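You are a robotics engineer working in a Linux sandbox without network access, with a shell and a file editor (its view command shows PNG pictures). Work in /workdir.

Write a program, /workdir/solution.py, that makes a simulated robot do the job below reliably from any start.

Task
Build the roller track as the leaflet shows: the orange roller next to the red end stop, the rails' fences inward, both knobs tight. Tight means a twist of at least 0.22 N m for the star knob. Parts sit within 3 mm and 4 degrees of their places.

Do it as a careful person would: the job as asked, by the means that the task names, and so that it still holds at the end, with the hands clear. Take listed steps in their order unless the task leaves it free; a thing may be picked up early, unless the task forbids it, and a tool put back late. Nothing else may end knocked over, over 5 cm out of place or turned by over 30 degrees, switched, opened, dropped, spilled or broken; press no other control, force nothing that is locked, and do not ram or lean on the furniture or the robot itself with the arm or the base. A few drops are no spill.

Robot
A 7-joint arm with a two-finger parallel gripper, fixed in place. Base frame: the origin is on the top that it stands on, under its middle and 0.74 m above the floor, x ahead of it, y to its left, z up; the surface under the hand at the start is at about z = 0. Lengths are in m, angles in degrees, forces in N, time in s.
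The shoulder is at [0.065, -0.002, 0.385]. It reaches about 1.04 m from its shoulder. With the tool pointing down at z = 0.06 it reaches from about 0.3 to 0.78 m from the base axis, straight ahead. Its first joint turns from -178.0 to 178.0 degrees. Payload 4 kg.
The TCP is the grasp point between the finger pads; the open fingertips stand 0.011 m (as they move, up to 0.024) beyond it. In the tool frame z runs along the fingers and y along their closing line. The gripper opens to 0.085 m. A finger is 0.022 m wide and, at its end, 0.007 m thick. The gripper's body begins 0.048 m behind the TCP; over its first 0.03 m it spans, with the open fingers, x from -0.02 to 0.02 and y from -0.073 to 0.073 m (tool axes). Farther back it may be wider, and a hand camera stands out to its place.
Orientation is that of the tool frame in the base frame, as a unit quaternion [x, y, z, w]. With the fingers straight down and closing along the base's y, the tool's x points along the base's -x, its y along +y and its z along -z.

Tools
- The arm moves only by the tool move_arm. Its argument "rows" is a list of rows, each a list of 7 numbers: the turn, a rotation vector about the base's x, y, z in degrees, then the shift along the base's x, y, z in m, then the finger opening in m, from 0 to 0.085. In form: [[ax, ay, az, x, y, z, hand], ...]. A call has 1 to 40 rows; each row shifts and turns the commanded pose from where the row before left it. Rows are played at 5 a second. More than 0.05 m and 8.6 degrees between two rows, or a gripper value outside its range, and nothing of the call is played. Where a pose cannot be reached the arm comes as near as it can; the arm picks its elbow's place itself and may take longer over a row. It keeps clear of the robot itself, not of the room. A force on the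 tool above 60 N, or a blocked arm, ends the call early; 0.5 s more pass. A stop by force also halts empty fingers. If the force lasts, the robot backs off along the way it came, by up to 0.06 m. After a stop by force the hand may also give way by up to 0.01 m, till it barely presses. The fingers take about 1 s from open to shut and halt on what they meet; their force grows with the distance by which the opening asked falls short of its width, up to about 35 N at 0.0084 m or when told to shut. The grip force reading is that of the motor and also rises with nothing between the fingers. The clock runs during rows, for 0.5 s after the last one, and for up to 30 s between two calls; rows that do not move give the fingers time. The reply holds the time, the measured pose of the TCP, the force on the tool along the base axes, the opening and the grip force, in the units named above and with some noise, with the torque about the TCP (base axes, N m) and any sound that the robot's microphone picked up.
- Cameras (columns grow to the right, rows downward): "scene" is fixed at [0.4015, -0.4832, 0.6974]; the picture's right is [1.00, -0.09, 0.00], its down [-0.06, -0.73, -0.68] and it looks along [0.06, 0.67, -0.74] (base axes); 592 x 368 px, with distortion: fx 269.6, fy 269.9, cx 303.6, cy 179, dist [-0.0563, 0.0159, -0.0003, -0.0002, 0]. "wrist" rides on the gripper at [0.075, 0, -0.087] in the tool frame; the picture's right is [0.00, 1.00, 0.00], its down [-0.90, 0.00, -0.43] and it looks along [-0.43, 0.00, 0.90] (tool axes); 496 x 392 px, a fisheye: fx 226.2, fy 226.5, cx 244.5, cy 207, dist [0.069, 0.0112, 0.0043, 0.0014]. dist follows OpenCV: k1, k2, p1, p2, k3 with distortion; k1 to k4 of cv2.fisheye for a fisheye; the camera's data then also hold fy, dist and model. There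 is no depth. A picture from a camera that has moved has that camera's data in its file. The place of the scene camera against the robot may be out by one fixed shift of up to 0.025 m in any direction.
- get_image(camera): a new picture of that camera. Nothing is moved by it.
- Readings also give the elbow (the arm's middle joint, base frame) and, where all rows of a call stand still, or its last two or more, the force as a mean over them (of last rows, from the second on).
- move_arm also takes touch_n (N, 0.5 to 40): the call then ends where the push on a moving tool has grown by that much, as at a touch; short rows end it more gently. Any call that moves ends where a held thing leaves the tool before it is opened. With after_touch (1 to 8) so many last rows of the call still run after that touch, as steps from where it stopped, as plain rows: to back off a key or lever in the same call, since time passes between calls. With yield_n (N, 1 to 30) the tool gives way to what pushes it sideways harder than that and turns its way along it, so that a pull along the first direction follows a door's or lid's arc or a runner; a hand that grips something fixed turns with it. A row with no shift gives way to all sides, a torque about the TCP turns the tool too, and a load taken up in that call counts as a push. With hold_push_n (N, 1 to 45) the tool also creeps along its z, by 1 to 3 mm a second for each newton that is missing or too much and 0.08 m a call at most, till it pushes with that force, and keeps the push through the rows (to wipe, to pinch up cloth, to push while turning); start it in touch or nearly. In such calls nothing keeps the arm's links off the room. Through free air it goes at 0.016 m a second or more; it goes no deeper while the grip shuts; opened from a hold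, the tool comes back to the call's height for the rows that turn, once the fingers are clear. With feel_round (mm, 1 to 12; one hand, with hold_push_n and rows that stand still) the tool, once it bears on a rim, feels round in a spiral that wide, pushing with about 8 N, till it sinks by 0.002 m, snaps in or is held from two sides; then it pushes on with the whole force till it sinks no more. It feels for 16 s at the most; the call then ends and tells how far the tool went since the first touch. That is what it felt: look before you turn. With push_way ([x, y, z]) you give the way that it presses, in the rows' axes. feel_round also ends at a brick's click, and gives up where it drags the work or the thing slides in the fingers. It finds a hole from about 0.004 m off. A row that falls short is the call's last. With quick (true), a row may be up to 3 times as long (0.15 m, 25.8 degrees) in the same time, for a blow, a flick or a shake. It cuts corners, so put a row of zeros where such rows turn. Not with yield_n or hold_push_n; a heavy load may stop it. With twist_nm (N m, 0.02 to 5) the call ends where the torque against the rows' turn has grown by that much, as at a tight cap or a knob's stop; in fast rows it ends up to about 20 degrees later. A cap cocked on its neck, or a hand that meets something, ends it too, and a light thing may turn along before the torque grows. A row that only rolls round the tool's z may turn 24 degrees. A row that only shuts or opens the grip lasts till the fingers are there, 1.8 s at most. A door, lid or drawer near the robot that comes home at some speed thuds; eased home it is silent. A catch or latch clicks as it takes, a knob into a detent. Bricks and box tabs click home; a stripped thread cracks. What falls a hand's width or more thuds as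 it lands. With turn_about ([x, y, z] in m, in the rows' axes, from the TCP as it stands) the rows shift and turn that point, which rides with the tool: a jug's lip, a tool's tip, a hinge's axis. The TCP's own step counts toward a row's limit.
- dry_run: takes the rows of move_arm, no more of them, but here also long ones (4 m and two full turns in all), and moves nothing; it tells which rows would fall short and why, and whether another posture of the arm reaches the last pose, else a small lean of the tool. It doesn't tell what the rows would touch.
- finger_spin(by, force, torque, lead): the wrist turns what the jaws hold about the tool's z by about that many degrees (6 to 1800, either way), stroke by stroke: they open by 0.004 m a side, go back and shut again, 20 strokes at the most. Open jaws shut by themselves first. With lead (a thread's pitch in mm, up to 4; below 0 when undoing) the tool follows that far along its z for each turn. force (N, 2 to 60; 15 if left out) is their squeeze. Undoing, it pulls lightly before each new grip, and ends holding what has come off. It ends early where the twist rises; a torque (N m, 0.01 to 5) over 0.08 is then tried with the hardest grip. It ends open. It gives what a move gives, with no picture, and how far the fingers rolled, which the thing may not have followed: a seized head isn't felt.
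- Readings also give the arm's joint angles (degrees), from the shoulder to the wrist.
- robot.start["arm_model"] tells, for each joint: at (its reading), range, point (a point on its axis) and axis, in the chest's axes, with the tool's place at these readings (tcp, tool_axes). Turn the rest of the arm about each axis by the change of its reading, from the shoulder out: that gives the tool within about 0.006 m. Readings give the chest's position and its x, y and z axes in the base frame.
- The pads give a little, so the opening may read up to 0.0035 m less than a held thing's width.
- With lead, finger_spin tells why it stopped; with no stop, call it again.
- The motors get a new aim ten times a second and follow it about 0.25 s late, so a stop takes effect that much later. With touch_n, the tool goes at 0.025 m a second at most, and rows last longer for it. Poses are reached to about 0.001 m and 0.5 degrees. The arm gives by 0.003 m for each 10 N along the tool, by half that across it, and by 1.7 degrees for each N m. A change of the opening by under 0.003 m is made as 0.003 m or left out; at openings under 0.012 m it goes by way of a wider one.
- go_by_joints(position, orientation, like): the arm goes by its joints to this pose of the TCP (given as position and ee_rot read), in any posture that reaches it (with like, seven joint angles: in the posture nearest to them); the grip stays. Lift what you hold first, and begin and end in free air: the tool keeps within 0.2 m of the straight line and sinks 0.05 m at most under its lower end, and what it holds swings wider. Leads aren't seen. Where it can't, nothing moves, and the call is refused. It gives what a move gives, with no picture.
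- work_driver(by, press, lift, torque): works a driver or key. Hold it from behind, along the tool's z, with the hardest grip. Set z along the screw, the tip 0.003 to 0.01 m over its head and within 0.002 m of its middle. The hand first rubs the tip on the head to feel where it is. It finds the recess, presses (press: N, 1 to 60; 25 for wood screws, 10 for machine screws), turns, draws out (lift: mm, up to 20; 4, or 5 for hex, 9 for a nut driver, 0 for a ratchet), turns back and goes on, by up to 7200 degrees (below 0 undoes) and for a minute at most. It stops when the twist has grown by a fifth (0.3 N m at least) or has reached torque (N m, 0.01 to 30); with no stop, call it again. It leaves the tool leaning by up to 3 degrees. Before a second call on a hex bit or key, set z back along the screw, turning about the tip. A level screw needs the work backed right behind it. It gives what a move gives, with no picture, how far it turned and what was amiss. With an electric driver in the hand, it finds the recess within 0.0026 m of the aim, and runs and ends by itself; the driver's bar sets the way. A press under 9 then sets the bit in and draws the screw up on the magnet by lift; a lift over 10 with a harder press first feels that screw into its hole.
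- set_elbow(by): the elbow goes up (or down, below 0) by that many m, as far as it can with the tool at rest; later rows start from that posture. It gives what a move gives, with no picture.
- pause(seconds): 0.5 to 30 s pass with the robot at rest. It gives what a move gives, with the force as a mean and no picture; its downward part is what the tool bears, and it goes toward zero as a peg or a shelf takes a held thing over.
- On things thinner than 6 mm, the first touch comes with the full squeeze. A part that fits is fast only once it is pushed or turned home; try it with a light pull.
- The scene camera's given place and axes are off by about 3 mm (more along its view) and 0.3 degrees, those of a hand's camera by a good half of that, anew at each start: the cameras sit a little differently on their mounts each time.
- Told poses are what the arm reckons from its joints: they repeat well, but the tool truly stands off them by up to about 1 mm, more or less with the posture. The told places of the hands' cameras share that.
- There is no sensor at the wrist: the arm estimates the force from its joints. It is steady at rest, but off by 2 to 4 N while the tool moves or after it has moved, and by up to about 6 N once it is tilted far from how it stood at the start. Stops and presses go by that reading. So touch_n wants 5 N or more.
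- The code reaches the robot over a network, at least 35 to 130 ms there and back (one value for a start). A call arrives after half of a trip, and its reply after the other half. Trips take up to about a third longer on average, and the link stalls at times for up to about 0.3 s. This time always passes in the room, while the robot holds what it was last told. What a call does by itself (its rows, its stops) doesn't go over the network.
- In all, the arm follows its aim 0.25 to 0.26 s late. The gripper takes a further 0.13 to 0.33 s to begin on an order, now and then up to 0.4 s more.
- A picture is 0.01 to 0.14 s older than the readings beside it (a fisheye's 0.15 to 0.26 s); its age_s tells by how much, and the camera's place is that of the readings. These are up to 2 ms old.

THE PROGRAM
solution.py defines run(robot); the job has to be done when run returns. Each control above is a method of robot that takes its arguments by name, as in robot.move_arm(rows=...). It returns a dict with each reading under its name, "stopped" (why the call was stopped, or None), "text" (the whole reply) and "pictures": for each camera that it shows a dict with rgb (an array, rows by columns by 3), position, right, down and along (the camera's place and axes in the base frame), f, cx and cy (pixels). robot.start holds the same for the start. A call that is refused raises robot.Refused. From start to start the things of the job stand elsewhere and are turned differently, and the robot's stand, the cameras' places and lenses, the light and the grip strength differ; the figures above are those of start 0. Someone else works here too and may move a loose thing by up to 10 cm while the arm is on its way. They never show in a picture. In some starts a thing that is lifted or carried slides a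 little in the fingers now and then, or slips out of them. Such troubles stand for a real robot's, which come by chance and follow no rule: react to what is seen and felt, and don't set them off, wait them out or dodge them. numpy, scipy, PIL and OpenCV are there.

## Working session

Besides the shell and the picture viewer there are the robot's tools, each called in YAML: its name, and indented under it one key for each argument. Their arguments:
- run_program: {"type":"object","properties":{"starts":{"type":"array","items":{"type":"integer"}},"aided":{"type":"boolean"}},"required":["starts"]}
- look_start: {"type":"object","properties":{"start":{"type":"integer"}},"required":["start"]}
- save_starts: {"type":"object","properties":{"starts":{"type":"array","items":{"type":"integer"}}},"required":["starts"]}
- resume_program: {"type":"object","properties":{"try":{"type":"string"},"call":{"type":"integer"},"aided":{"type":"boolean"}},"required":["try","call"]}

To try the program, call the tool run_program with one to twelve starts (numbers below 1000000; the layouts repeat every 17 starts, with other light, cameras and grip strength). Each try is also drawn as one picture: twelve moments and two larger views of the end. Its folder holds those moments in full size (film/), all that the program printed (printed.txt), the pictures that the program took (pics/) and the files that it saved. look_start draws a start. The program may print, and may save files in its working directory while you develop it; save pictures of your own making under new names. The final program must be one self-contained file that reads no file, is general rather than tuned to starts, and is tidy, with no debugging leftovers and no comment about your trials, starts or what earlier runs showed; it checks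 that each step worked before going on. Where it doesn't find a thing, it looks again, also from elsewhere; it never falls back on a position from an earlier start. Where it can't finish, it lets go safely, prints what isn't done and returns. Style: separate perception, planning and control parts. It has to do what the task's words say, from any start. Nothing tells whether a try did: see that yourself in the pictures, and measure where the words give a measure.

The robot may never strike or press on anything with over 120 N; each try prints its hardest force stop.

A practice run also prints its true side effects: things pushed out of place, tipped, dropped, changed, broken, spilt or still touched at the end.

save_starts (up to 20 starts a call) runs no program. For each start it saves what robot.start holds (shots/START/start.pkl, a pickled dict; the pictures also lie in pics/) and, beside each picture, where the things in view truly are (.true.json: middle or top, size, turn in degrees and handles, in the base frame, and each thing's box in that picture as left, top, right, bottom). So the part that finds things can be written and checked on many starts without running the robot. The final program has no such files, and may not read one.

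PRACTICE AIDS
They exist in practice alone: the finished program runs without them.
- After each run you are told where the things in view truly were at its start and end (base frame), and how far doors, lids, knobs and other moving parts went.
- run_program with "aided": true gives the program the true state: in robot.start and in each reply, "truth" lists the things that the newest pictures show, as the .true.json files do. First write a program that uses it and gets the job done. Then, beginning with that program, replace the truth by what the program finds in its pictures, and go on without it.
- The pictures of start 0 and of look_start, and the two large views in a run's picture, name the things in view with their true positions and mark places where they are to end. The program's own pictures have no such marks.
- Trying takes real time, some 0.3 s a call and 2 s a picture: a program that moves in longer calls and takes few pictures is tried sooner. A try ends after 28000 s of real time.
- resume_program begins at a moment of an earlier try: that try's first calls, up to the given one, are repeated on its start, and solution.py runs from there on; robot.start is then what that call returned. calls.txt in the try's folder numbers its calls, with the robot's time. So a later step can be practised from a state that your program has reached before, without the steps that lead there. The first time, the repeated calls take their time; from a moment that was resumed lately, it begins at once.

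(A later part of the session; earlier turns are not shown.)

View /workdir/m1.png

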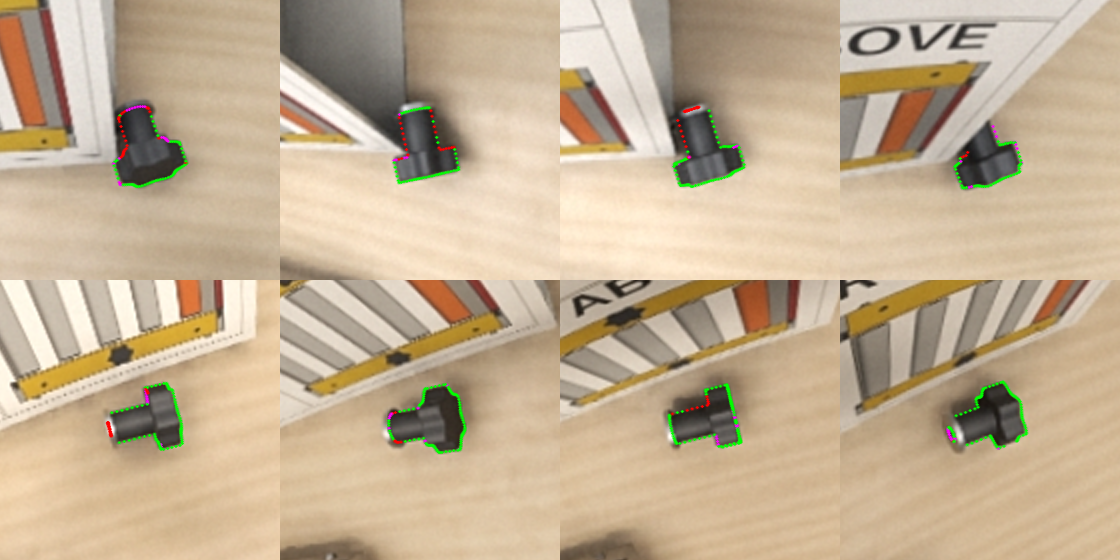

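```bash
cd /workdir; ls; wc -l src/*.py; cat src/3_planning.py
```

```text
__pycache__
dev
m1.png
m2.png
m3.png
m4.png
old
pics
runs
shots
solution.py
src
start0
  439 src/1_models.py
  565 src/2_perception.py
  342 src/3_planning.py
  252 src/4_control.py
  385 src/5_job.py
 1983 total


# ======================================================================================
# Planning: reach, clearance, grips and routes
# ======================================================================================

SHOULDER = np.array([0.06, 0.0, 0.385])
WRIST_LENGTH = 0.3095
NEAREST, FARTHEST = 0.25, 0.712  # of the wrist from the shoulder
MODEST = np.array([0.62, 0.68])  # the most x and y of the hand in poses that are free to choose; walls may lie beyond
REARMOST = np.cos(np.radians(125))  # of the wrist's azimuth
MOST_SWIVEL = 150
DOWN = pose(roll=180)

FLOOR = 0.004  # the hand keeps this far above the bench, so that it misses the rack too
BERTH = {"leaflet": 0.012, "stand": 0.006}
GRIP_GAP, ROUTE_GAP = 0.002, 0.02
APPROACH, LIFT = 0.10, 0.045


def upright(x=0.0, y=0.0, z=0.0, yaw=0.0, pitch=0.0, roll=0.0):
    """A tool pose with the fingers down and the camera toward yaw; pitch leans the wrist that way too."""
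    return pose(x, y, z, yaw, pitch, roll) @ DOWN


def backed(tool, distance):
    return tool @ pose(z=-distance)


def raised(tool, height):
    return shifted(tool, height * UP)


def posture_of(tool):
    """The wrist's azimuth and radius about the shoulder, the TCP's height, and the hand's swivel, pitch and roll."""
    yaw, pitch = np.degrees(np.arctan2([tool[0, 1], -tool[2, 0]], [-tool[1, 1], -tool[2, 2]]))
    roll = np.degrees(np.arcsin(np.clip(-tool[2, 1], -1, 1)))
    x, y, _ = tool[:3, 3] - WRIST_LENGTH * tool[:3, 2] - SHOULDER
    azimuth = np.degrees(np.arctan2(y, x))
    return np.array([azimuth, np.hypot(x, y), tool[2, 3], wrap(yaw - azimuth), pitch, roll])


def tool_in(posture):
    azimuth, radius, height, swivel, pitch, roll = posture
    tool = upright(yaw=azimuth + swivel, pitch=pitch, roll=roll)
    tool[:3, 3] = SHOULDER + transform(pose(yaw=azimuth), [radius, 0, 0]) + WRIST_LENGTH * tool[:3, 2]
    tool[2, 3] = height
    return tool


def ceiling(postures):
    """The greatest height of the TCP that the arm reaches in each of the postures."""
    wrist_height = SHOULDER[2] + np.sqrt(np.maximum(FARTHEST ** 2 - postures[:, 1] ** 2, 0))
    return wrist_height - WRIST_LENGTH * np.cos(np.radians(postures[:, 4:])).prod(axis=1)


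def in_reach(tool, give=0.0):
    wrist = tool[:3, 3] - WRIST_LENGTH * tool[:3, 2] - SHOULDER
    radius = np.hypot(*wrist[:2])
    return radius > NEAREST - give and np.linalg.norm(wrist) < FARTHEST + give and wrist[0] > REARMOST * radius - give


def modest(tool):
    return in_reach(tool) and (np.abs([tool[:2, 3], backed(tool, WRIST_LENGTH)[:2, 3]]) < MODEST).all()


def strain(tool):
    """How awkward a pose is for the arm, in degrees of lean; inf where it is out of reach."""
    swivel = abs(posture_of(tool)[3])
    if not in_reach(tool) or swivel > MOST_SWIVEL:
        return np.inf
    return np.degrees(np.arccos(np.clip(-tool[2, 2], -1, 1))) + swivel / 30 + max(0, swivel - 110) / 3


@lru_cache(maxsize=64)
def hand_points(opening, spacing):
    return make_hand(opening).shell(spacing)


def clearance(tools, points, obstacles):
    """The least room that points of the tool frame have at any of the tool poses."""
    swept = np.vstack([transform(tool, points) for tool in tools])
    rooms = [body.distance(swept).min() - BERTH.get(body.kind, 0) for body in obstacles]
    return min([swept[:, 2].min() - FLOOR] + rooms)


def load_points(load):
    """Points all over a held part, which is posed in the tool frame."""
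    return transform(load.pose, load.shell(0.01))


def moving_points(opening, load):
    return np.vstack([hand_points(round(opening, 3), 0.015)] + ([load_points(load)] if load else []))


def way_out(tool, opening, load, obstacles):
    """Tool poses that lift a part just taken. Where something overhangs it, it is first drawn from under that."""
    low, points, options = raised(tool, 0.008), moving_points(opening, load), []
    for slide in [np.zeros(2)] + [slide for distance in np.arange(0.015, 0.13, 0.015) for slide in ring(distance, 12)]:
        drawn = [shifted(low, np.r_[share * slide, 0]) for share in np.linspace(0, 1, 6)]
        rising = [raised(drawn[-1], height) for height in np.arange(0.02, 0.14, 0.015)]
        room = clearance(rising, load_points(load), obstacles)
        if not slide.any() or in_reach(drawn[-1]) and clearance(drawn, points, obstacles) > -0.002:
            options.append((room, [low, drawn[-1], raised(drawn[-1], LIFT - 0.008)]))
            if room > 0.012:
                break
    return max(options, key=lambda option: option[0])[1]


def with_room(tool, opening, load, obstacles):
    """The tool pose, raised as far as it takes for the hand and its load to be well clear."""
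    points = moving_points(opening, load)
    return next((each for each in (raised(tool, height) for height in np.arange(0, 0.08, 0.01))
                 if clearance([each], points, obstacles) > 0.008), tool)


def plan_route(start, goal, winding, opening, load, obstacles):
    """Tool poses that rise, swing round the shoulder and sink to the goal, as low as is well clear.

    winding is the last joint's angle. The result is None if no way is free.
    """
    first, last, points = posture_of(start), posture_of(goal), moving_points(opening, load)
    first[3] = winding + wrap(first[3] - winding)
    count = int(np.max(np.abs(last - first) / [4, 0.03, np.inf, 7, 5, 5])) + 2
    shares = np.linspace(0, 1, count)
    detours = itertools.product(np.arange(0, 0.28, 0.03), (0, 0.04, 0.08, 0.12, -0.04))
    best, most_room = None, GRIP_GAP
    for rise, bulge in sorted(detours, key=lambda detour: detour[0] + 0.6 * abs(detour[1])):
        postures = first + np.outer(shares, last - first)
        postures[:, 1] += bulge * np.sin(np.pi * shares)
        postures[:, 2] = np.maximum(postures[:, 2], np.minimum(max(first[2], last[2]) + rise, ceiling(postures)))
        swing = [tool_in(posture) for posture in postures]
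        if all(in_reach(tool, 0.012) for tool in swing[1:]):
            room = clearance(swing, points, obstacles)
            if room > ROUTE_GAP:
                return swing + [goal]
            if room > most_room + 0.002:
                best, most_room = swing + [goal], room
    return best


def pinch(point, width, depth, yaw=0.0, pitch=0.0, roll=0.0):
    """The tool pose at which the fingertips, shut on that width, stand depth beyond the point."""
    return upright(*point, yaw, pitch, roll) @ pose(z=depth - fingertip(width))


def depth_for(drop, pitch):
    """The depth at which the lowest corner of a pitched fingertip is drop below the point."""
    return (drop - 0.011 * abs(np.sin(np.radians(pitch)))) / np.cos(np.radians(pitch))


def knob_pinch(yaw, pitch):
    return pinch([0, 0, KNOB_TOP - 0.002], KNOB_WIDTH, depth_for(0.0105, pitch), yaw, pitch)


# A hold lists the tool poses, in a part's frame, that give one and the same grip on it, the width that is gripped, the
# opening with which the fingers get there, and what that grip costs.
Hold = namedtuple("Hold", "tools width ready cost")


def roller_hold(x, depth, pitch, cost):
    tools = [pinch([x * way, 0, 0], 2 * ROLLER_RADIUS, depth, 90 - 90 * way, pitch, roll)
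             for way in (1, -1) for roll in sorted(range(-27, 28, 3), key=abs)]
    return Hold(tools, 2 * ROLLER_RADIUS, 0.044, cost + 2000 * abs(x))


def rail_hold(edge, x, yaw, pitch):
    """A hold at x along the edge of the fence or of the plate."""
    tool = edge @ pinch([x, 0, 0], RAIL_PLATE, depth_for(0.0095, pitch), yaw, pitch)
    return Hold([tool], RAIL_PLATE, 0.022, 600 * abs(x))


def round_hold(height, width, depth, yaws, pitch, cost):
    """A hold across a knob at that height, from any of the yaws."""
    return Hold([pinch([0, 0, height], width, depth, yaw, pitch) for yaw in yaws], width, width + 0.012, cost)


FENCE_EDGE, PLATE_EDGE = pose(0, FENCE_LINE, FENCE_TOP - 0.005), pose(0, 0.01, RAIL_PLATE / 2, roll=-90)
ROLLER_HOLDS = [roller_hold(x, depth, pitch, cost) for x in (0, -0.035, 0.035)
                for depth, cost in ((0.010, 0), (0.006, 6), (0.003, 20)) for pitch in range(-25, 26, 5)]
RAIL_HOLDS = [rail_hold(FENCE_EDGE, x, yaw, pitch)
              for x in (0, -0.02, 0.02) for yaw in (0, 180) for pitch in range(-24, 25, 3)]
KNOB_HOLDS = [Hold([knob_pinch(yaw, pitch) for yaw in range(0, 360, 60)], KNOB_WIDTH, 0.05, 0)
              for pitch in range(-12, 31, 3)]

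# A rail that has fallen or is hemmed in may also be held by its plate or by an end, and such a knob by its head from
# any side or by its washer.
RAIL_RESCUES = [rail_hold(edge, x, yaw, pitch) for edge in (FENCE_EDGE, PLATE_EDGE) for pitch in range(-24, 25, 12)
                for x in (0, -0.025, 0.025, -0.05, 0.05, -0.09, 0.09, -0.13, 0.13) for yaw in (0, 180)]
KNOB_RESCUES = [round_hold(KNOB_TOP - 0.006, width, depth, range(first, 360, 60), pitch, cost)
                for first, width in ((0, KNOB_WIDTH), (30, KNOB_SPAN)) for pitch in range(-180, 180, 5)
                for depth, cost in ((0.008, 0), (0.003, 15), (-0.001, 30))]
KNOB_RESCUES += [round_hold(0.001, 2 * WASHER_RADIUS, depth, range(0, 360, 20), pitch, cost)
                 for depth, cost in ((0.009, 45), (0.004, 60)) for pitch in range(120, 241, 10)]

# For each kind: its holds, the opening for letting go, and from where, in its seat's axes, the camera shows both the
# held part and the seat.
Handling = namedtuple("Handling", "holds release lookout")
ROLLER_HANDLING = Handling(ROLLER_HOLDS, 0.040, [0, 0, 0.04])
HANDLING = {
    "steel roller": ROLLER_HANDLING,
    "orange roller": ROLLER_HANDLING,
    "rail": Handling(RAIL_HOLDS, 0.014, [0, -0.045, 0.05]),
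    "knob": Handling(KNOB_HOLDS, 0.049, [0, 0, 0.028]),
}

# For a kind that has an upper side: the holds for a fallen part, the hand's pitches and rolls for setting it down, and
# the tilt from which it still settles upright.
Righting = namedtuple("Righting", "holds leans steady")
RIGHTING = {
    "rail": Righting(RAIL_RESCUES, spots(range(-24, 25, 12), (-42, 0, 42)), 55),
    "knob": Righting(KNOB_RESCUES, spots(range(-70, 46, 5), [0]), 12),
}
FIRST_TURN = 60

# grasp is the tool's pose in the part's frame as it takes the part, and put its pose in the seat's frame as it lets go;
# a transfer with no seat ends on the bench, and its put is in the base frame.
Transfer = namedtuple("Transfer", "cost part seat hold grasp put")


def accessible(tool, widths, obstacles, gap=GRIP_GAP):
    """Whether the hand, at each of those openings, has room there, on the way in, and for lifting."""
    tools = [tool, backed(tool, 0.02), backed(tool, 0.05), backed(tool, APPROACH), raised(tool, LIFT)]
    points = np.vstack([hand_points(width, 0.006) for width in widths])
    return (all(in_reach(each, 0.01 - gap) for each in tools)
            and all(clearance([each], points, obstacles) > gap for each in tools))


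def easiest(tools, place, twists, widths, obstacles, limit):
    """The least strain below limit, with its tool pose, at which the hand gets at a place and can twist it."""
    places = [place @ pose(yaw=twist) for twist in twists]
    options = [(max(strain(each @ tool) for each in places), index) for index, tool in enumerate(tools)]
    for cost, index in sorted(options):
        if cost < limit and all(accessible(each @ tools[index], widths, obstacles) for each in places):
            return cost, tools[index]
    return np.inf, None


def plan_transfer(part, seat, target, obstacles):
    """The easiest way to take the part and to put it at target, the pose of its seat; None if there is none."""
    handling, best, limit = HANDLING[part.kind], None, np.inf
    twists = (0, -FIRST_TURN) if part.kind == "knob" else (0,)
    for hold in sorted(handling.holds, key=lambda hold: hold.cost + 100 * hold.tools[0][2, 2]):
        spare = limit - hold.cost
        taking, grasp = easiest(hold.tools, part.pose, (0,), (hold.width, hold.ready), obstacles, spare)
        if grasp is not None:
            widths = (hold.width, handling.release)
            putting, put = easiest(hold.tools, target, twists, widths, obstacles, spare - taking)
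            if put is not None:
                limit = hold.cost + taking + putting
                best = Transfer(limit, part, seat, hold, grasp, put)
    return best


def plan_next(parts, targets, obstacles):
    """The transfer to make first; targets gives the poses of the free seats that parts of one kind are to fill."""
    def plan(part, seat):
        return plan_transfer(part, seat, targets[seat], [body for body in obstacles if body is not part])

    seats = list(targets)
    if len(seats) == len(parts) == 2:
        pairings = [[plan(part, seat) for part, seat in zip(order, seats)] for order in (parts, parts[::-1])]
        plans = min(pairings, key=lambda plans: sum(each.cost if each else 1e3 for each in plans))
    else:
        nearest_first = sorted(parts, key=lambda part: np.linalg.norm(part.position - targets[seats[0]][:3, 3]))
        plans = (plan(part, seat) for seat in seats for part in nearest_first)
    return next(filter(None, plans), None)


def outward(point):
    return np.degrees(np.arctan2(point[1] - SHOULDER[1], point[0] - SHOULDER[0]))


def unrest(part):
    """What it costs to let go of a part posed so on the bench: it should settle upright, or else on its side."""
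    angle, lengthwise = tilt(part.pose), abs(part.pose[2, 0]) * part.bounds.half[0]
    if angle < RIGHTING[part.kind].steady:
        return 3 * angle + 3000 * lengthwise
    return 400 + abs(angle - 85) if 72 < angle < 112 else np.inf


def placings(tool, grasp, sites):
    """The tool pose, brought over each of the sites and turned every way, the best first.

    A part that is left on its side is easiest to take again with its top pointing away from the robot.
    """
    def cost(put):
        return strain(put) - 30 * (put @ inverse(grasp))[:2, 2] @ unit(put[:2, 3])

    puts = [pose(*site, 0, outward(site) + yaw) @ tool for site in sites for yaw in range(-150, 151, 30)]
    return sorted((put for put in puts if modest(put) and strain(put) < np.inf), key=cost)


def plan_righting(part, sites, obstacles):
    """The transfer to one of those sites on the bench that leaves a part most nearly upright; None if there is none."""
    handling, options = HANDLING[part.kind], []
    for hold in RIGHTING[part.kind].holds:
        tools = [tool for tool in hold.tools if modest(part.pose @ tool)]
        taking, grasp = easiest(tools, part.pose, (0,), (hold.width, hold.ready), obstacles, 60)
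        for pitch, roll in RIGHTING[part.kind].leans if grasp is not None else ():
            tool = upright(pitch=pitch, roll=roll) @ pose(*-inverse(grasp)[:3, 3])
            cost = hold.cost + taking + 0.8 * np.hypot(pitch, roll) + unrest(part.at(tool @ inverse(grasp)))
            if cost < np.inf:
                options.append((cost, hold, grasp, tool))
    for cost, hold, grasp, tool in sorted(options, key=lambda option: option[0]):
        load, widths = load_points(part.at(inverse(grasp))), (hold.width, handling.release)
        tool = raised(tool, -transform(tool, load)[:, 2].min())
        if clearance([tool], hand_points(handling.release, 0.006), []) > GRIP_GAP:
            for put in placings(tool, grasp, sites):
                if clearance([raised(put, 0.03)], load, obstacles) > 0.025 and accessible(put, widths, obstacles):
                    return Transfer(cost, part, None, hold, grasp, put)
    return None


def vantages(point, obstacles):
    """Tool poses from which the camera looks at the point from four sides, as far as the arm can get there."""
    points = moving_points(WIDE_OPEN, None)
    for pitch, roll in ((-25, 0), (0, 25), (25, 0), (0, -25)):
        tools = (pose(*point, outward(point), pitch + more, roll) @ upright(yaw=swivel) @ pose(-0.03, 0, -0.16)
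                 for more in (0, 12, -12, 24, -24) for swivel in (0, 90, -90))
        free = (tool for tool in tools if modest(tool) and clearance([tool], points, obstacles) > ROUTE_GAP)
        yield from itertools.islice(free, 1)


Strokes = namedtuple("Strokes", "pitch start end")


def plan_strokes(centre, obstacles):
    """The hand's pitch, and the yaws between which it turns a knob that is to end at centre; None if it can't."""
    points = np.vstack([hand_points(width, 0.006) for width in (KNOB_WIDTH, HANDLING["knob"].release)])
    yaws, options = outward(centre) + np.arange(120, -121, -10), []
    for pitch in (0, 8, 14, 18, 21, 25, 29):
        tools = [pose(*centre) @ knob_pinch(yaw, pitch) for yaw in yaws]
        free = [in_reach(tool, 0.003) and clearance([tool], points, obstacles) > GRIP_GAP for tool in tools]
        runs, count = ndimage.label(free)
        for run in (yaws[runs == label] for label in range(1, count + 1)):
            span = (run[0] - run[-1]) // 60 * 60
            if span:
                options.append((span - 8 * pitch, Strokes(pitch, run.mean() + span / 2, run.mean() - span / 2)))
        if options and options[-1][1].start - options[-1][1].end > 200:
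            break
    return max(options)[1] if options else None
```

```bash
cd /workdir; cat src/5_job.py
```

```text
# ======================================================================================
# The job: what stands where, and the leaflet's steps
# ======================================================================================

Seat = namedtuple("Seat", "kind name x y z yaw")
SIDES = ((-1, "right"), (1, "left"))
SEATS = ([Seat("steel roller", f"steel roller {i + 1}", x, 0, AXLE_HEIGHT, 90) for i, x in enumerate(SLOTS[:-1])]
         + [Seat("orange roller", "orange roller", SLOTS[-1], 0, AXLE_HEIGHT, 90)]
         + [Seat("rail", side + " rail", 0, sign * STUD_LINE, BEAM_TOP, 90 - 90 * sign) for sign, side in SIDES]
         + [Seat("knob", side + " knob", 0, sign * STUD_LINE, BEAM_TOP + RAIL_PLATE, 0) for sign, side in SIDES])

# The wrist's azimuths and radius for each round of looking over the bench; a later round is for what is still missing.
SURVEYS = (((75, 35, -5, -45, -85), 0.30), ((-65, -25, 15, 55, 95), 0.42), ((100, 50, 0, -50, -100), 0.34))
SURVEY_HEIGHT, SURVEY_PITCH = 0.32, -15


class Bench:
    """What is known to stand where."""

    def __init__(self):
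        self.frame, self.leaflet = None, None
        self.loose = []
        self.fitted = {}  # for each filled seat, its part's pose in the frame's axes
        self.tight = set()
        self.vacated = []  # the sites on the bench from which rails and knobs were taken
        self.racks = []  # the pieces of the rack from which rollers were taken
        self.doubted = []  # the points at which a close look did not bear out a part
        self.stale = True  # whether things may have moved since the bench was last looked over

    def seated(self, seat):
        return MODELS[seat.kind].at(self.frame.pose @ self.fitted[seat])

    def record(self, seat, place):
        self.fitted[seat] = inverse(self.frame.pose) @ place

    def track(self):
        return make_track([MODELS[seat.kind].at(place) for seat, place in self.fitted.items()])

    def surroundings(self):
        return [STAND] + ([self.leaflet] if self.leaflet else []) + self.racks + self.loose

    def bodies(self, but=None):
        track = [self.frame] + [self.seated(seat) for seat in self.fitted if seat != but] if self.frame else []
        return [body for body in self.surroundings() + track if body is not but]

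    def free_seats(self, kind):
        return [seat for seat in SEATS if seat.kind == kind and seat not in self.fitted]

    def untight(self):
        return [seat for seat in self.fitted if seat.kind == "knob" and seat not in self.tight]

    def parts(self, kind):
        return [part for part in self.loose if part.kind == kind]

    def lacks(self, kind):
        return len(self.free_seats(kind)) - len(self.parts(kind))

    def target(self, seat):
        """Where the seat's part is to be. A knob is set on so that its first turn passes the outward direction."""
        place = self.frame.pose @ pose(seat.x, seat.y, seat.z, seat.yaw)
        return pose(*place[:3, 3], outward(place[:3, 3]) + FIRST_TURN / 2) if seat.kind == "knob" else place

    def find_frame(self, mosaic):
        """Finds the frame anew, wherever it stands."""
        found = search(mosaic, self.track(), 1, [STAND])
        if found:
            self.frame = FRAME.at(levelled(found[0].pose))
        elif self.frame and not self.locate_frame(clearest(mosaic.views, self.frame, [])[0]):
            self.frame = None

    def take_stock(self, mosaic):
        """Finds the leaflet and the loose parts anew."""
        self.loose = []
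        self.leaflet = next(iter(search(mosaic, LEAFLET, 1, self.bodies(but=self.leaflet))), self.leaflet)
        for kind in ("orange roller", "rail", "knob", "steel roller"):
            if self.lacks(kind):
                self.loose += search(mosaic, MODELS[kind], self.lacks(kind), self.bodies())

    def withdraw(self, part):
        """Takes note that a loose part is gone from its place."""
        if part.kind in RIGHTING and part not in self.fallen(part.kind):
            self.vacated.append(part.position[:2])
        elif "roller" in part.kind and abs(part.position[2] - ROLLER_RADIUS - RACK_TOP) < 0.002:
            self.racks.append(RACK.at(part.pose))
        self.loose.remove(part)

    def fallen(self, kind):
        """The parts of that kind that do not stand or lie flat on the bench, the uppermost first."""
        parts = [part for part in self.parts(kind)
                 if tilt(part.pose) > 3 or part.middle[2] - part.bounds.half[2] > 0.004]
        return sorted(parts, key=lambda part: -part.middle[2])

    def suspects(self, kind, views, cleared):
        """The points at which to look closely for a part of that kind: first those of parts that are in doubt."""
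        doubted, self.doubted = self.doubted, []
        for part in self.parts(kind):
            if any(np.linalg.norm(part.middle - point) < 0.02 for point in doubted):
                self.loose.remove(part)
                yield part.middle
        if self.lacks(kind):
            yield from Evidence(views, kind, self.bodies()).suspects(4, self.frame.position, cleared)

    def locate_frame(self, view, others=()):
        """Fits the frame, with what is on it, to the view, and tells whether it was seen."""
        guess = self.track().at(raised(self.frame.pose, -self.frame.position[2]))
        found = fit(guess, [view], self.surroundings() + list(others), LOOKS["frame"].settled)
        seen = found.support > LOOKS["frame"].least_known
        if seen:
            self.frame = FRAME.at(levelled(found.body.pose))
        return seen

    def confirm(self, part, view):
        """The loose part as the view shows it."""
        least = LOOKS[part.kind].least_known * (LENIENCY if part in self.fallen(part.kind) else 1)
        self.loose.remove(part)
        found = refit([part], [view], self.bodies(), reach=14)
        if found.support < least or found.weakest < PINNED_SUPPORT:
            self.doubted.append(part.middle)
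            raise Setback(f"the {part.kind} is not where it was seen")
        self.loose.append(found.body)
        return found.body

    def inspect(self, seat, place, view):
        """Whether the view shows a part at about that place, sitting in the seat."""
        part = MODELS[seat.kind].at(place)
        self.locate_frame(view, [part])
        found = fit(part, [view], self.bodies(), LOOKS[seat.kind].settled)
        ends = np.outer([-0.8, 0.8], [part.bounds.half[0], 0, 0])
        miss = transform(found.body.pose, ends) - transform(self.target(seat), ends)
        return found.support > SEATED_SUPPORT and np.abs(miss[:, :2]).max() < 0.004 and miss[:, 2].max() < 0.005

    def inspect_stud(self, seat, views):
        """Takes note of whether the views show a knob on the seat's stud, and of how it is turned."""
        height = self.fitted.pop(seat, pose(z=seat.z + THREAD_LENGTH))[2, 3]
        self.locate_frame(clearest(views, self.frame, [])[0], [KNOB.at(self.target(seat))])
        guesses = [KNOB.at(self.frame.pose @ pose(seat.x, seat.y, height) @ lie) for lie in LOOKS["knob"].lies]
        found = best_of(fit(guess, views, self.bodies(), LOOKS["knob"].settled) for guess in guesses)
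        if found.support > SEATED_SUPPORT:
            self.record(seat, pose(*found.body.position[:2], guesses[0].position[2], heading(found.body.pose)))


class Job:
    """Carries out the leaflet's steps, and checks each before going on."""

    TRIES = 9

    def __init__(self, robot):
        self.arm, self.bench = Arm(robot), Bench()
        self.origin = None  # the tool pose from which the held part was lifted
        self.surveys = 0

    def survey(self, kind):
        """Looks over the bench, from ever more places, till the frame, the leaflet and all of that kind are found."""
        arm, bench, shots, cleared = self.arm, self.bench, [], []
        arm.asked, aside = WIDE_OPEN, wrap(15 * self.surveys, 40)
        self.surveys += 1
        for azimuths, radius in SURVEYS:
            here = posture_of(arm.tool)[0]
            for azimuth in azimuths[::1 if abs(azimuths[0] - here) < abs(azimuths[-1] - here) else -1]:
                arm.travel(tool_in([azimuth + aside, radius, SURVEY_HEIGHT, 0, SURVEY_PITCH, 0]), bench.bodies())
                shots.append(arm.shoot())
            arm.mount = arm.mount or calibrate(shots)
            mosaic = Mosaic([View(picture, WIDE_OPEN, arm.mount) for picture, _ in shots])
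            bench.find_frame(mosaic)
            if bench.frame and kind == "knob":
                self.examine_studs()
            bench.take_stock(mosaic)
            if bench.frame:
                cleared += self.hunt(kind, mosaic.views, cleared)
            if bench.frame and bench.leaflet and not bench.lacks(kind):
                break
        if not bench.frame:
            raise Setback("the frame was not found")
        bench.stale = False

    def look_round(self, point):
        """Views of the point from as many sides as the arm gets to."""
        views = []
        for tool in vantages(point, self.bench.bodies()):
            with suppress(Setback):
                self.arm.travel(tool, self.bench.bodies())
                views.append(self.arm.look())
        return views

    def examine_studs(self):
        """Looks closely at each stud that has no tight knob yet."""
        for seat in self.undone():
            views = self.look_round(raised(self.bench.target(seat), KNOB_TOP)[:3, 3])
            if views:
                self.bench.inspect_stud(seat, views)

    def hunt(self, kind, views, cleared):
        """Examines what may be a fallen part of that kind till none is missing; returns the points that held none."""
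        bench, least, empty, unsure = self.bench, FALLEN[kind].least, [], []
        for point in bench.suspects(kind, views, cleared):
            closer = self.look_round(point)
            found = identify(MODELS[kind], point, closer, bench.bodies()) if len(closer) > 1 else Fit(None)
            if found.support > least:
                bench.loose.append(found.body)
            else:
                empty.append(point)
                unsure.append(found)
            if not bench.lacks(kind):
                break
        for found in ranked(unsure):
            if bench.lacks(kind) and found.support > LENIENCY * least and not overlap(found.body, bench.bodies()):
                bench.loose.append(found.body)
        return empty

    def plan(self, kind):
        """The transfer to make next. A part that can't go straight to a seat is first laid on the bench anew.

        A fallen part comes first, since it may lie in the way of the others.
        """
        bench, fallen = self.bench, self.bench.fallen(kind)
        targets = {seat: bench.target(seat) for seat in bench.free_seats(kind)}
        for parts in [[part] for part in fallen] + [[part for part in bench.parts(kind) if part not in fallen]]:
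            transfer = plan_next([part for part in parts if tilt(part.pose) < 30], targets, bench.bodies())
            for part in parts if kind in RIGHTING else ():
                transfer = transfer or plan_righting(part, bench.vacated, bench.bodies(but=part))
            if transfer:
                return transfer
        return None

    def approach(self, kind):
        """Goes over the part that is to be moved next, and returns a transfer that suits it as seen from there."""
        arm, bench = self.arm, self.bench
        if not bench.parts(kind):
            raise Setback(f"no {kind} was found")
        for _ in range(3):
            transfer = self.plan(kind)
            if transfer is None:
                break
            arm.asked = transfer.hold.ready
            arm.travel(backed(transfer.part.pose @ transfer.grasp, APPROACH), bench.bodies())
            part = bench.confirm(transfer.part, arm.look())
            if accessible(part.pose @ transfer.grasp, (transfer.hold.width, arm.asked), bench.bodies(but=part), gap=0):
                return transfer._replace(part=part)
        raise Setback(f"the hand can't get at the {kind}")

    def take(self, transfer):
        arm, bench, part = self.arm, self.bench, transfer.part
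        width, held = transfer.hold.width, inverse(transfer.hold.tools[0])
        arm.follow([backed(part.pose @ transfer.grasp, 0.035)])
        part = bench.confirm(part, arm.look())
        if arm.feel_to(part.pose @ transfer.grasp) > 0.003:
            raise Setback(f"the fingers met something on their way to the {part.kind}")
        arm.set_opening(0.0)
        if abs(arm.opening - width) > min(0.003, width / 2):
            raise Setback(f"the fingers did not shut on the {part.kind}")
        bench.withdraw(part)
        # The pads centre and square the part; the rest of the tool's miss stays in the grip.
        miss = offset(arm.tool, part.pose @ transfer.grasp) * [1, 0, 1, 0, 1, 0]
        arm.load, arm.gripped = part.at(nudged(np.eye(4), miss) @ held), width
        lift = way_out(arm.tool, arm.opening, arm.load, bench.bodies())
        self.origin = raised(lift[-1], -LIFT)
        arm.follow(lift)

    def aim(self, transfer):
        """Sees how the part sits in the fingers and where its seat is, and returns the tool pose that joins them."""
        arm, bench, seat = self.arm, self.bench, transfer.seat

        def tool_for(place):
            return place @ transfer.put @ inverse(arm.load.pose @ transfer.hold.tools[0])

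        lookout = tool_for(bench.target(seat) @ pose(*HANDLING[seat.kind].lookout))
        arm.travel(with_room(lookout, arm.opening, arm.load, bench.bodies()), bench.bodies())
        view = arm.look()
        found = fit_held(arm.carried, view, bench.bodies())
        if found.support < HELD_SUPPORT:
            raise Setback(f"the {seat.kind} does not sit in the fingers as it should")
        arm.load = arm.load.at(inverse(view.tool) @ found.body.pose)
        if not bench.locate_frame(view, [arm.carried]):
            raise Setback("the frame is not where it was seen")
        return tool_for(bench.target(seat))

    def put(self, transfer):
        """Lowers the held part into its seat, and returns where it then is."""
        arm, seat = self.arm, transfer.seat
        for doubt in (3, 5, 7):
            goal = self.aim(transfer)
            if {"rail": lay_rail, "knob": start_knob}.get(seat.kind, lay_roller)(arm, goal, doubt):
                return arm.carried.pose @ transfer.hold.tools[0] @ inverse(transfer.put)
            arm.follow([raised(goal, 0.03)])
        raise Setback(f"the {seat.name} does not go into its seat")

    def set_down(self, transfer):
        """Lays a fallen part on the bench, to be found anew as it settles."""
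        arm, bench = self.arm, self.bench
        arm.travel(raised(transfer.put, 0.03), bench.bodies())
        arm.feel_to(raised(transfer.put, -0.001))
        bench.loose.append(arm.carried)
        bench.stale = True
        self.release(transfer.part.kind)

    def release(self, kind):
        self.arm.set_opening(HANDLING[kind].release)
        self.arm.follow([backed(self.arm.tool, 0.04)])

    def check_seated(self, seat, place):
        self.arm.asked = WIDE_OPEN
        for distance in (0.015, 0.025, 0.02):
            self.arm.follow([backed(self.arm.tool, distance)])
            if self.bench.inspect(seat, place, self.arm.look()):
                return
        raise Setback(f"the {seat.name} is not to be seen in its seat")

    def fit_next(self, transfer):
        place, seat, kind = self.put(transfer), transfer.seat, transfer.part.kind
        self.release(kind)
        if kind == "knob":
            height = self.bench.target(seat)[2, 3] + THREAD_LENGTH - THREAD_PITCH * FIRST_TURN / 360
            self.bench.record(seat, pose(*place[:2, 3], height, heading(place)))
        else:
            self.check_seated(seat, place)
            self.bench.record(seat, self.bench.target(seat))

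    def tighten(self, seat):
        arm, bench = self.arm, self.bench
        home = bench.target(seat)[:3, 3]
        strokes = plan_strokes(home, bench.bodies(but=seat))
        if strokes is None:
            raise Setback(f"the hand can't turn the {seat.name}")
        screwer = Screwer(arm, strokes, bench.seated(seat), home[2])
        arm.asked = HANDLING["knob"].release
        arm.travel(backed(screwer.tool_at(screwer.yaw), 0.04), bench.bodies())
        try:
            screwer.tighten()
        finally:
            bench.record(seat, pose(*screwer.centre, screwer.yaw))
        bench.tight.add(seat)
        self.release("knob")

    def let_go(self):
        """Puts a held part down where it was lifted, and draws the open hand away."""
        arm = self.arm
        with suppress(Setback):
            if arm.load:
                arm.travel(raised(self.origin, LIFT), self.bench.bodies())
        with suppress(Setback):
            if arm.load:
                arm.feel_to(raised(arm.tool, -above(arm, self.origin) - 0.002))
        with suppress(Setback):
            if arm.asked == 0:
                arm.set_opening(min(WIDE_OPEN, arm.opening + 0.014))
            arm.play([raised(arm.tool, np.clip(0.2 - arm.tool[2, 3], 0, 0.07))])

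    def undone(self):
        """The seats that still need work, in the leaflet's order."""
        return [seat for seat in SEATS if seat not in self.bench.fitted or seat in self.bench.untight()]

    def advance(self):
        """Does the next step, or looks over the bench where that has to come first."""
        bench, kind = self.bench, self.undone()[0].kind
        if bench.stale or bench.lacks(kind) and not bench.untight():
            self.survey(kind)
        if bench.untight():
            self.tighten(bench.untight()[0])
        elif self.undone()[0].kind == kind:
            transfer = self.approach(kind)
            self.take(transfer)
            (self.fit_next if transfer.seat else self.set_down)(transfer)

    def build(self):
        tries = Counter()
        while self.undone() and tries[len(self.undone())] < self.TRIES:
            tries[len(self.undone())] += 1
            try:
                self.advance()
            except Setback as setback:
                print("Setback:", setback)
                self.bench.stale = True
                self.let_go()


def run(robot):
    job = Job(robot)
    try:
        job.build()
    finally:
        job.let_go()
        left = [seat.name + (" not tight" if seat in job.bench.fitted else " not fitted") for seat in job.undone()]
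        print("Not done: " + ", ".join(left) if left else "The roller track is built.")
```

```bash
cd /workdir; cat src/4_control.py; cat dev/build.sh; cat dev/ed.py; cat dev/resume.py; cat dev/k5.py
```

```text
# ======================================================================================
# Control: the arm with its fingers and its camera, and the moves that seat the parts
# ======================================================================================

class Setback(Exception):
    """Something did not go as planned; the step may be tried again."""


def told_pose(state):
    result = pose(*state["position"])
    result[:3, :3] = Rotation.from_quat(state["ee_rot"]).as_matrix()
    return result


def leg(start, end):
    """The turn (a rotation vector) and the shift from one pose to another, in the base's axes."""
    return np.r_[Rotation.from_matrix(end[:3, :3] @ start[:3, :3].T).as_rotvec(degrees=True), end[:3, 3] - start[:3, 3]]


class Arm:
    """Moves the tool through poses and keeps track of what it holds."""

    ROW_SHIFT, ROW_TURN, QUICK_TURN, CALL_ROWS = 0.045, 8.4, 16.5, 40
    UNWINDING_HEIGHT = 0.38
    TOUCH = {"touch_n": 7.0}
    PRESS = {"hold_push_n": 7.0, "push_way": [0.0, 0.0, -1.0]}

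    def __init__(self, robot):
        self.robot, self.state = robot, robot.start
        self.mount, self.bias = None, np.eye(4)
        self.aim, self.asked = self.tool, WIDE_OPEN  # the pose and the opening that the arm was last told
        self.load, self.gripped = None, 0.0  # the held part, posed in the tool frame, and the width that is gripped

    @property
    def tool(self):
        return told_pose(self.state) @ self.bias

    @property
    def opening(self):
        return self.state["grip_width"]

    @property
    def carried(self):
        return self.load.at(self.tool @ self.load.pose)

    def call(self, name, **arguments):
        try:
            return getattr(self.robot, name)(**arguments)
        except self.robot.Refused as refusal:
            raise Setback(f"{name} was refused: {refusal}") from refusal

    def play(self, path, **guards):
        """Goes through the tool poses, and tells whether it was stopped early."""
        rows, longest_turn = [], self.QUICK_TURN if guards.get("quick") else self.ROW_TURN
        for step in map(leg, [self.aim] + path[:-1], path):
            count = int(max(np.linalg.norm(step[:3]) / longest_turn, np.linalg.norm(step[3:]) / self.ROW_SHIFT)) + 1
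            rows += [(step / count).tolist() + [self.asked]] * count
        for first in range(0, len(rows), self.CALL_ROWS):
            self.state = self.call("move_arm", rows=rows[first:first + self.CALL_ROWS], **guards)
            if self.state["stopped"]:
                break
        stopped = bool(self.state["stopped"])
        astray = not stopped and np.linalg.norm(leg(self.tool, path[-1])[:3]) > self.ROW_TURN
        self.aim = self.tool if stopped or astray or "hold_push_n" in guards else path[-1]
        self.check_load()
        if astray:
            raise Setback("the arm can't turn the hand that far")
        return stopped

    def check_load(self):
        if self.load and self.opening < 0.6 * self.gripped:
            kind, self.load = self.load.kind, None
            raise Setback(f"the {kind} slipped out of the fingers")

    def rest(self, seconds=0.5):
        self.state = self.call("pause", seconds=seconds)
        self.check_load()

    def follow(self, path, **guards):
        """Goes through tool poses that lie in free air."""
        stopped, self.aim = self.play(path, **guards), self.tool
        if stopped:
            self.rest(1.0)
        if stopped or np.linalg.norm(self.tool[:3, 3] - path[-1][:3, 3]) > 0.012:
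            raise Setback("the arm was held up on its way")

    def wound_up(self):
        _, _, upper_arm, _, forearm, wrist, _ = self.state["joint angles"]
        return max(abs(upper_arm), abs(forearm)) > 95 or wrist < -30

    def unwind(self):
        """High above the bench, brings the arm back to its plain posture: the elbow up and the forearm unturned."""
        with suppress(Setback):
            self.play([raised(self.tool, max(0, self.UNWINDING_HEIGHT - self.tool[2, 3]))])
        here = posture_of(self.tool)[0]
        for aside, radius in itertools.product((0, -30, 30, -60, 60), (0.36, 0.42, 0.30)):
            azimuth = float(np.clip(here + aside, -70, 70))
            plain = tool_in([azimuth, radius, self.UNWINDING_HEIGHT, 0, 0, 0])
            with suppress(Setback):
                self.state = self.call("go_by_joints", position=plain[:3, 3].tolist(),
                                       orientation=Rotation.from_matrix(plain[:3, :3]).as_quat().tolist(),
                                       like=[azimuth, 15, 0, 100, 0, 65, 0])
                self.aim = self.tool
                return

    def travel(self, goal, obstacles):
        if not self.load and self.wound_up():
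            self.unwind()
        winding = self.state["joint angles"][6]
        route = plan_route(self.tool, goal, winding, max(self.opening, self.asked), self.load, obstacles)
        if route is None:
            raise Setback("no clear way was found")
        self.follow(route)

    def feel_to(self, goal):
        """Goes slowly toward the goal till it touches something, and tells how far short of it the tool is."""
        self.play([goal], **self.TOUCH)
        return np.linalg.norm(self.tool[:3, 3] - goal[:3, 3])

    def set_opening(self, opening):
        self.load, self.asked = None, opening
        self.play([self.aim])

    def shoot(self):
        """A picture of the hand's camera, taken at rest, and the tool's pose as told beside it."""
        self.rest()
        return self.call("get_image", camera="wrist")["pictures"]["wrist"], told_pose(self.state)

    def look(self):
        picture, told = self.shoot()
        view = View(picture, self.opening, self.mount)
        self.bias, self.aim = inverse(told) @ view.tool, view.tool
        return view


def above(arm, goal):
    return arm.tool[2, 3] - goal[2, 3]


def lay_roller(arm, goal, _):
    """Lowers the axles into their slots, and tells whether they went in; on a slot's rim they stay 0.012 m too high."""
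    arm.follow([raised(goal, 0.018)])
    arm.feel_to(raised(goal, -0.001))
    return above(arm, goal) < 0.009


def lay_rail(arm, goal, doubt):
    """Lowers the rail over its stud, felt for within doubt mm, onto its pins, and tells whether it lies flat."""
    arm.follow([raised(goal, 0.042), raised(goal, 0.032)])
    arm.follow([raised(goal, 0.021)])
    arm.feel_to(raised(goal, -0.001))
    if above(arm, goal) > 0.010:
        arm.play([arm.aim] * 3, feel_round=doubt, **arm.PRESS)
    if 0.002 < above(arm, goal) < 0.010:
        stud = arm.carried.position
        arm.play([turned(arm.aim, stud, angle) for angle in (0, 0.8, 1.6, 0.8, 0, -0.8, -1.6, -0.8, 0)], **arm.PRESS)
    return above(arm, goal) < 0.0038


def start_knob(arm, goal, doubt):
    """Lowers the knob over its stud, felt for within doubt mm, and starts the thread, and tells whether it went on."""
    arm.follow([raised(goal, 0.019)])
    arm.feel_to(raised(goal, THREAD_LENGTH - 0.001))
    if above(arm, goal) > THREAD_LENGTH + 0.002:
        arm.play([arm.aim] * 3, feel_round=doubt, **arm.PRESS)
    if above(arm, goal) > THREAD_LENGTH + 0.002:
        return False
    arm.play([turned(arm.aim, arm.carried.position, angle) for angle in np.linspace(0, -FIRST_TURN, 9)], **arm.PRESS)
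    return above(arm, goal) > 0.002


class Screwer:
    """Turns a knob down its stud stroke by stroke, and keeps track of the knob's axis, height and turn."""

    # Readings of the twist hold up to 0.3 N m of the wrist's own friction.
    ALERT_TWIST, PRISING_TWIST, TIGHT_TWIST = 0.6, 0.4, 0.85
    NUDGE, LAST_STRETCH = 5.0, 90.0

    def __init__(self, arm, strokes, knob, bottom):
        self.arm, self.strokes, self.bottom = arm, strokes, bottom
        self.centre, self.yaw = knob.position.copy(), heading(knob.pose)
        self.yaw += self.way_back()
        self.to_go = (self.centre[2] - bottom) / THREAD_PITCH * 360
        self.twists = []

    def way_back(self):
        """The widest turn back after which the fingers meet the knob's flats again."""
        return (self.strokes.start + 8 - self.yaw) // 60 * 60

    def tool_at(self, yaw):
        return pose(*self.centre) @ knob_pinch(yaw, self.strokes.pitch)

    def arc(self, end):
        return [self.tool_at(yaw) for yaw in np.linspace(self.yaw, end, int(abs(end - self.yaw) / 16) + 2)[1:]]

    def recentre(self):
        """The shut fingers draw the hand onto the knob's axis along their closing line."""
        closing = self.arm.tool[:2, 1]
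        self.centre[:2] += closing * (closing @ (self.arm.tool - self.tool_at(self.yaw))[:2, 3])

    def turn(self, end, **guards):
        """Turns the gripped knob to that yaw, and tells whether it got there."""
        stopped = self.arm.play(self.arc(end), **guards)
        middle = (self.yaw + end) / 2
        reached = middle + wrap(heading(self.arm.tool @ DOWN) - middle) if stopped else end
        self.to_go -= self.yaw - reached
        self.centre[2], self.yaw = self.bottom + max(0, self.to_go) * THREAD_PITCH / 360, reached
        return not stopped

    def resists(self):
        """Turns on by a few small steps, and tells whether the knob resists as a tight one does.

        Its lobes prise the fingers apart only at about 0.4 N m; a strong grip gives way later still.
        """
        for _ in range(4):
            if self.yaw > self.strokes.end - self.NUDGE:
                self.turn(self.yaw - self.NUDGE)
                self.twists.append(self.arm.state["ft_torque"][2])
                prised = self.arm.opening > KNOB_WIDTH + 0.0009 and np.mean(self.twists[-2:]) > self.PRISING_TWIST
                if prised or np.mean(self.twists[-3:]) > self.TIGHT_TWIST:
                    return True
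        return False

    def stroke(self):
        """Grips the knob and turns it as far as the arm can, and tells whether it got tight on the way."""
        self.arm.set_opening(0.0)
        if not KNOB_WIDTH - 0.003 < self.arm.opening < KNOB_WIDTH + 0.006:
            raise Setback("the fingers did not shut on the knob")
        self.recentre()
        self.twists = [0.0]
        while self.yaw > self.strokes.end + 1:
            free_to = max(self.strokes.end, self.yaw - self.to_go + self.LAST_STRETCH)
            ran_freely = free_to < self.yaw - 1 and self.turn(free_to, quick=True, twist_nm=self.ALERT_TWIST)
            if not ran_freely and self.resists():
                return True
        self.recentre()
        return False

    def tighten(self):
        if self.arm.feel_to(self.tool_at(self.yaw)) > 0.003:
            raise Setback("the fingers met something on their way to the knob")
        while not self.stroke():
            if self.to_go < -540:
                raise Setback("the knob does not get tight")
            self.arm.set_opening(HANDLING["knob"].release)
            start = self.yaw + self.way_back()
            self.arm.follow(self.arc(start), quick=True)
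            self.yaw = start
        if self.to_go > 540:
            raise Setback("the knob resists before it is down on its rail")
cd /workdir; if [ "$1" = final ]; then cat src/[1-5]*.py > solution.py; elif [ "$1" = drop ]; then cat src/[1-5]*.py dev/trace.py dev/drop.py > solution.py; echo "$2" >> solution.py; else cat src/[1-5]*.py dev/trace.py > solution.py; fi; python3 -m py_compile solution.py && wc -l solution.py
def sub(f,a,b):
    f='/workdir/src/'+{1:'1_models.py',2:'2_perception.py',3:'3_planning.py',4:'4_control.py',5:'5_job.py'}[f]
    s=open(f).read(); assert s.count(a)==1,(f,a,s.count(a)); open(f,'w').write(s.replace(a,b))
def between(f,a,z,b):
    f='/workdir/src/'+{1:'1_models.py',2:'2_perception.py',3:'3_planning.py',4:'4_control.py',5:'5_job.py'}[f]
    s=open(f).read(); assert s.count(a)==1,(f,a,s.count(a)); i=s.index(a); j=s.index(z,i+len(a)) if z else len(s); open(f,'w').write(s[:i]+b+s[j:])

_bi = Bench.__init__
def _b2(self):
    _bi(self)
    for s in SEATS[:_DONE]: self.fitted[s] = pose(s.x, s.y, s.z, s.yaw)
Bench.__init__ = _b2
exec(open('/workdir/dev/lib.py').read())
ims=[]
for run,k in (('038_start34',4),('038_start49',0)):
    t=Trace(run); m,p,V,O,b=hunt_case(t,k)
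    pts=transform(b.pose,b.shell(0.004)); print(run,desc(b),[(o.kind,round(o.distance(pts).min()*1000,1)) for o in O if o.distance(pts).min()<0.05])
    ims+=[crop(v,b,O,w=70,sc=2) for v in V]
    for berth in (0.012,0.008,0.005,0.002,0.0):
        BERTH['leaflet']=berth
        r=plan_righting(b,[np.array([0.33,-0.22])if run[-2:]=='34' else np.array([0.095,-0.617]), np.array([0.13,-0.305])],O)
        print('  berth',berth, None if r is None else (round(r.cost),posture_of(b.pose@r.grasp),r.hold.width,r.hold.cost,desc(b.at(r.put@inverse(r.grasp)))))
sheet('/workdir/m1.png',ims,4)
```

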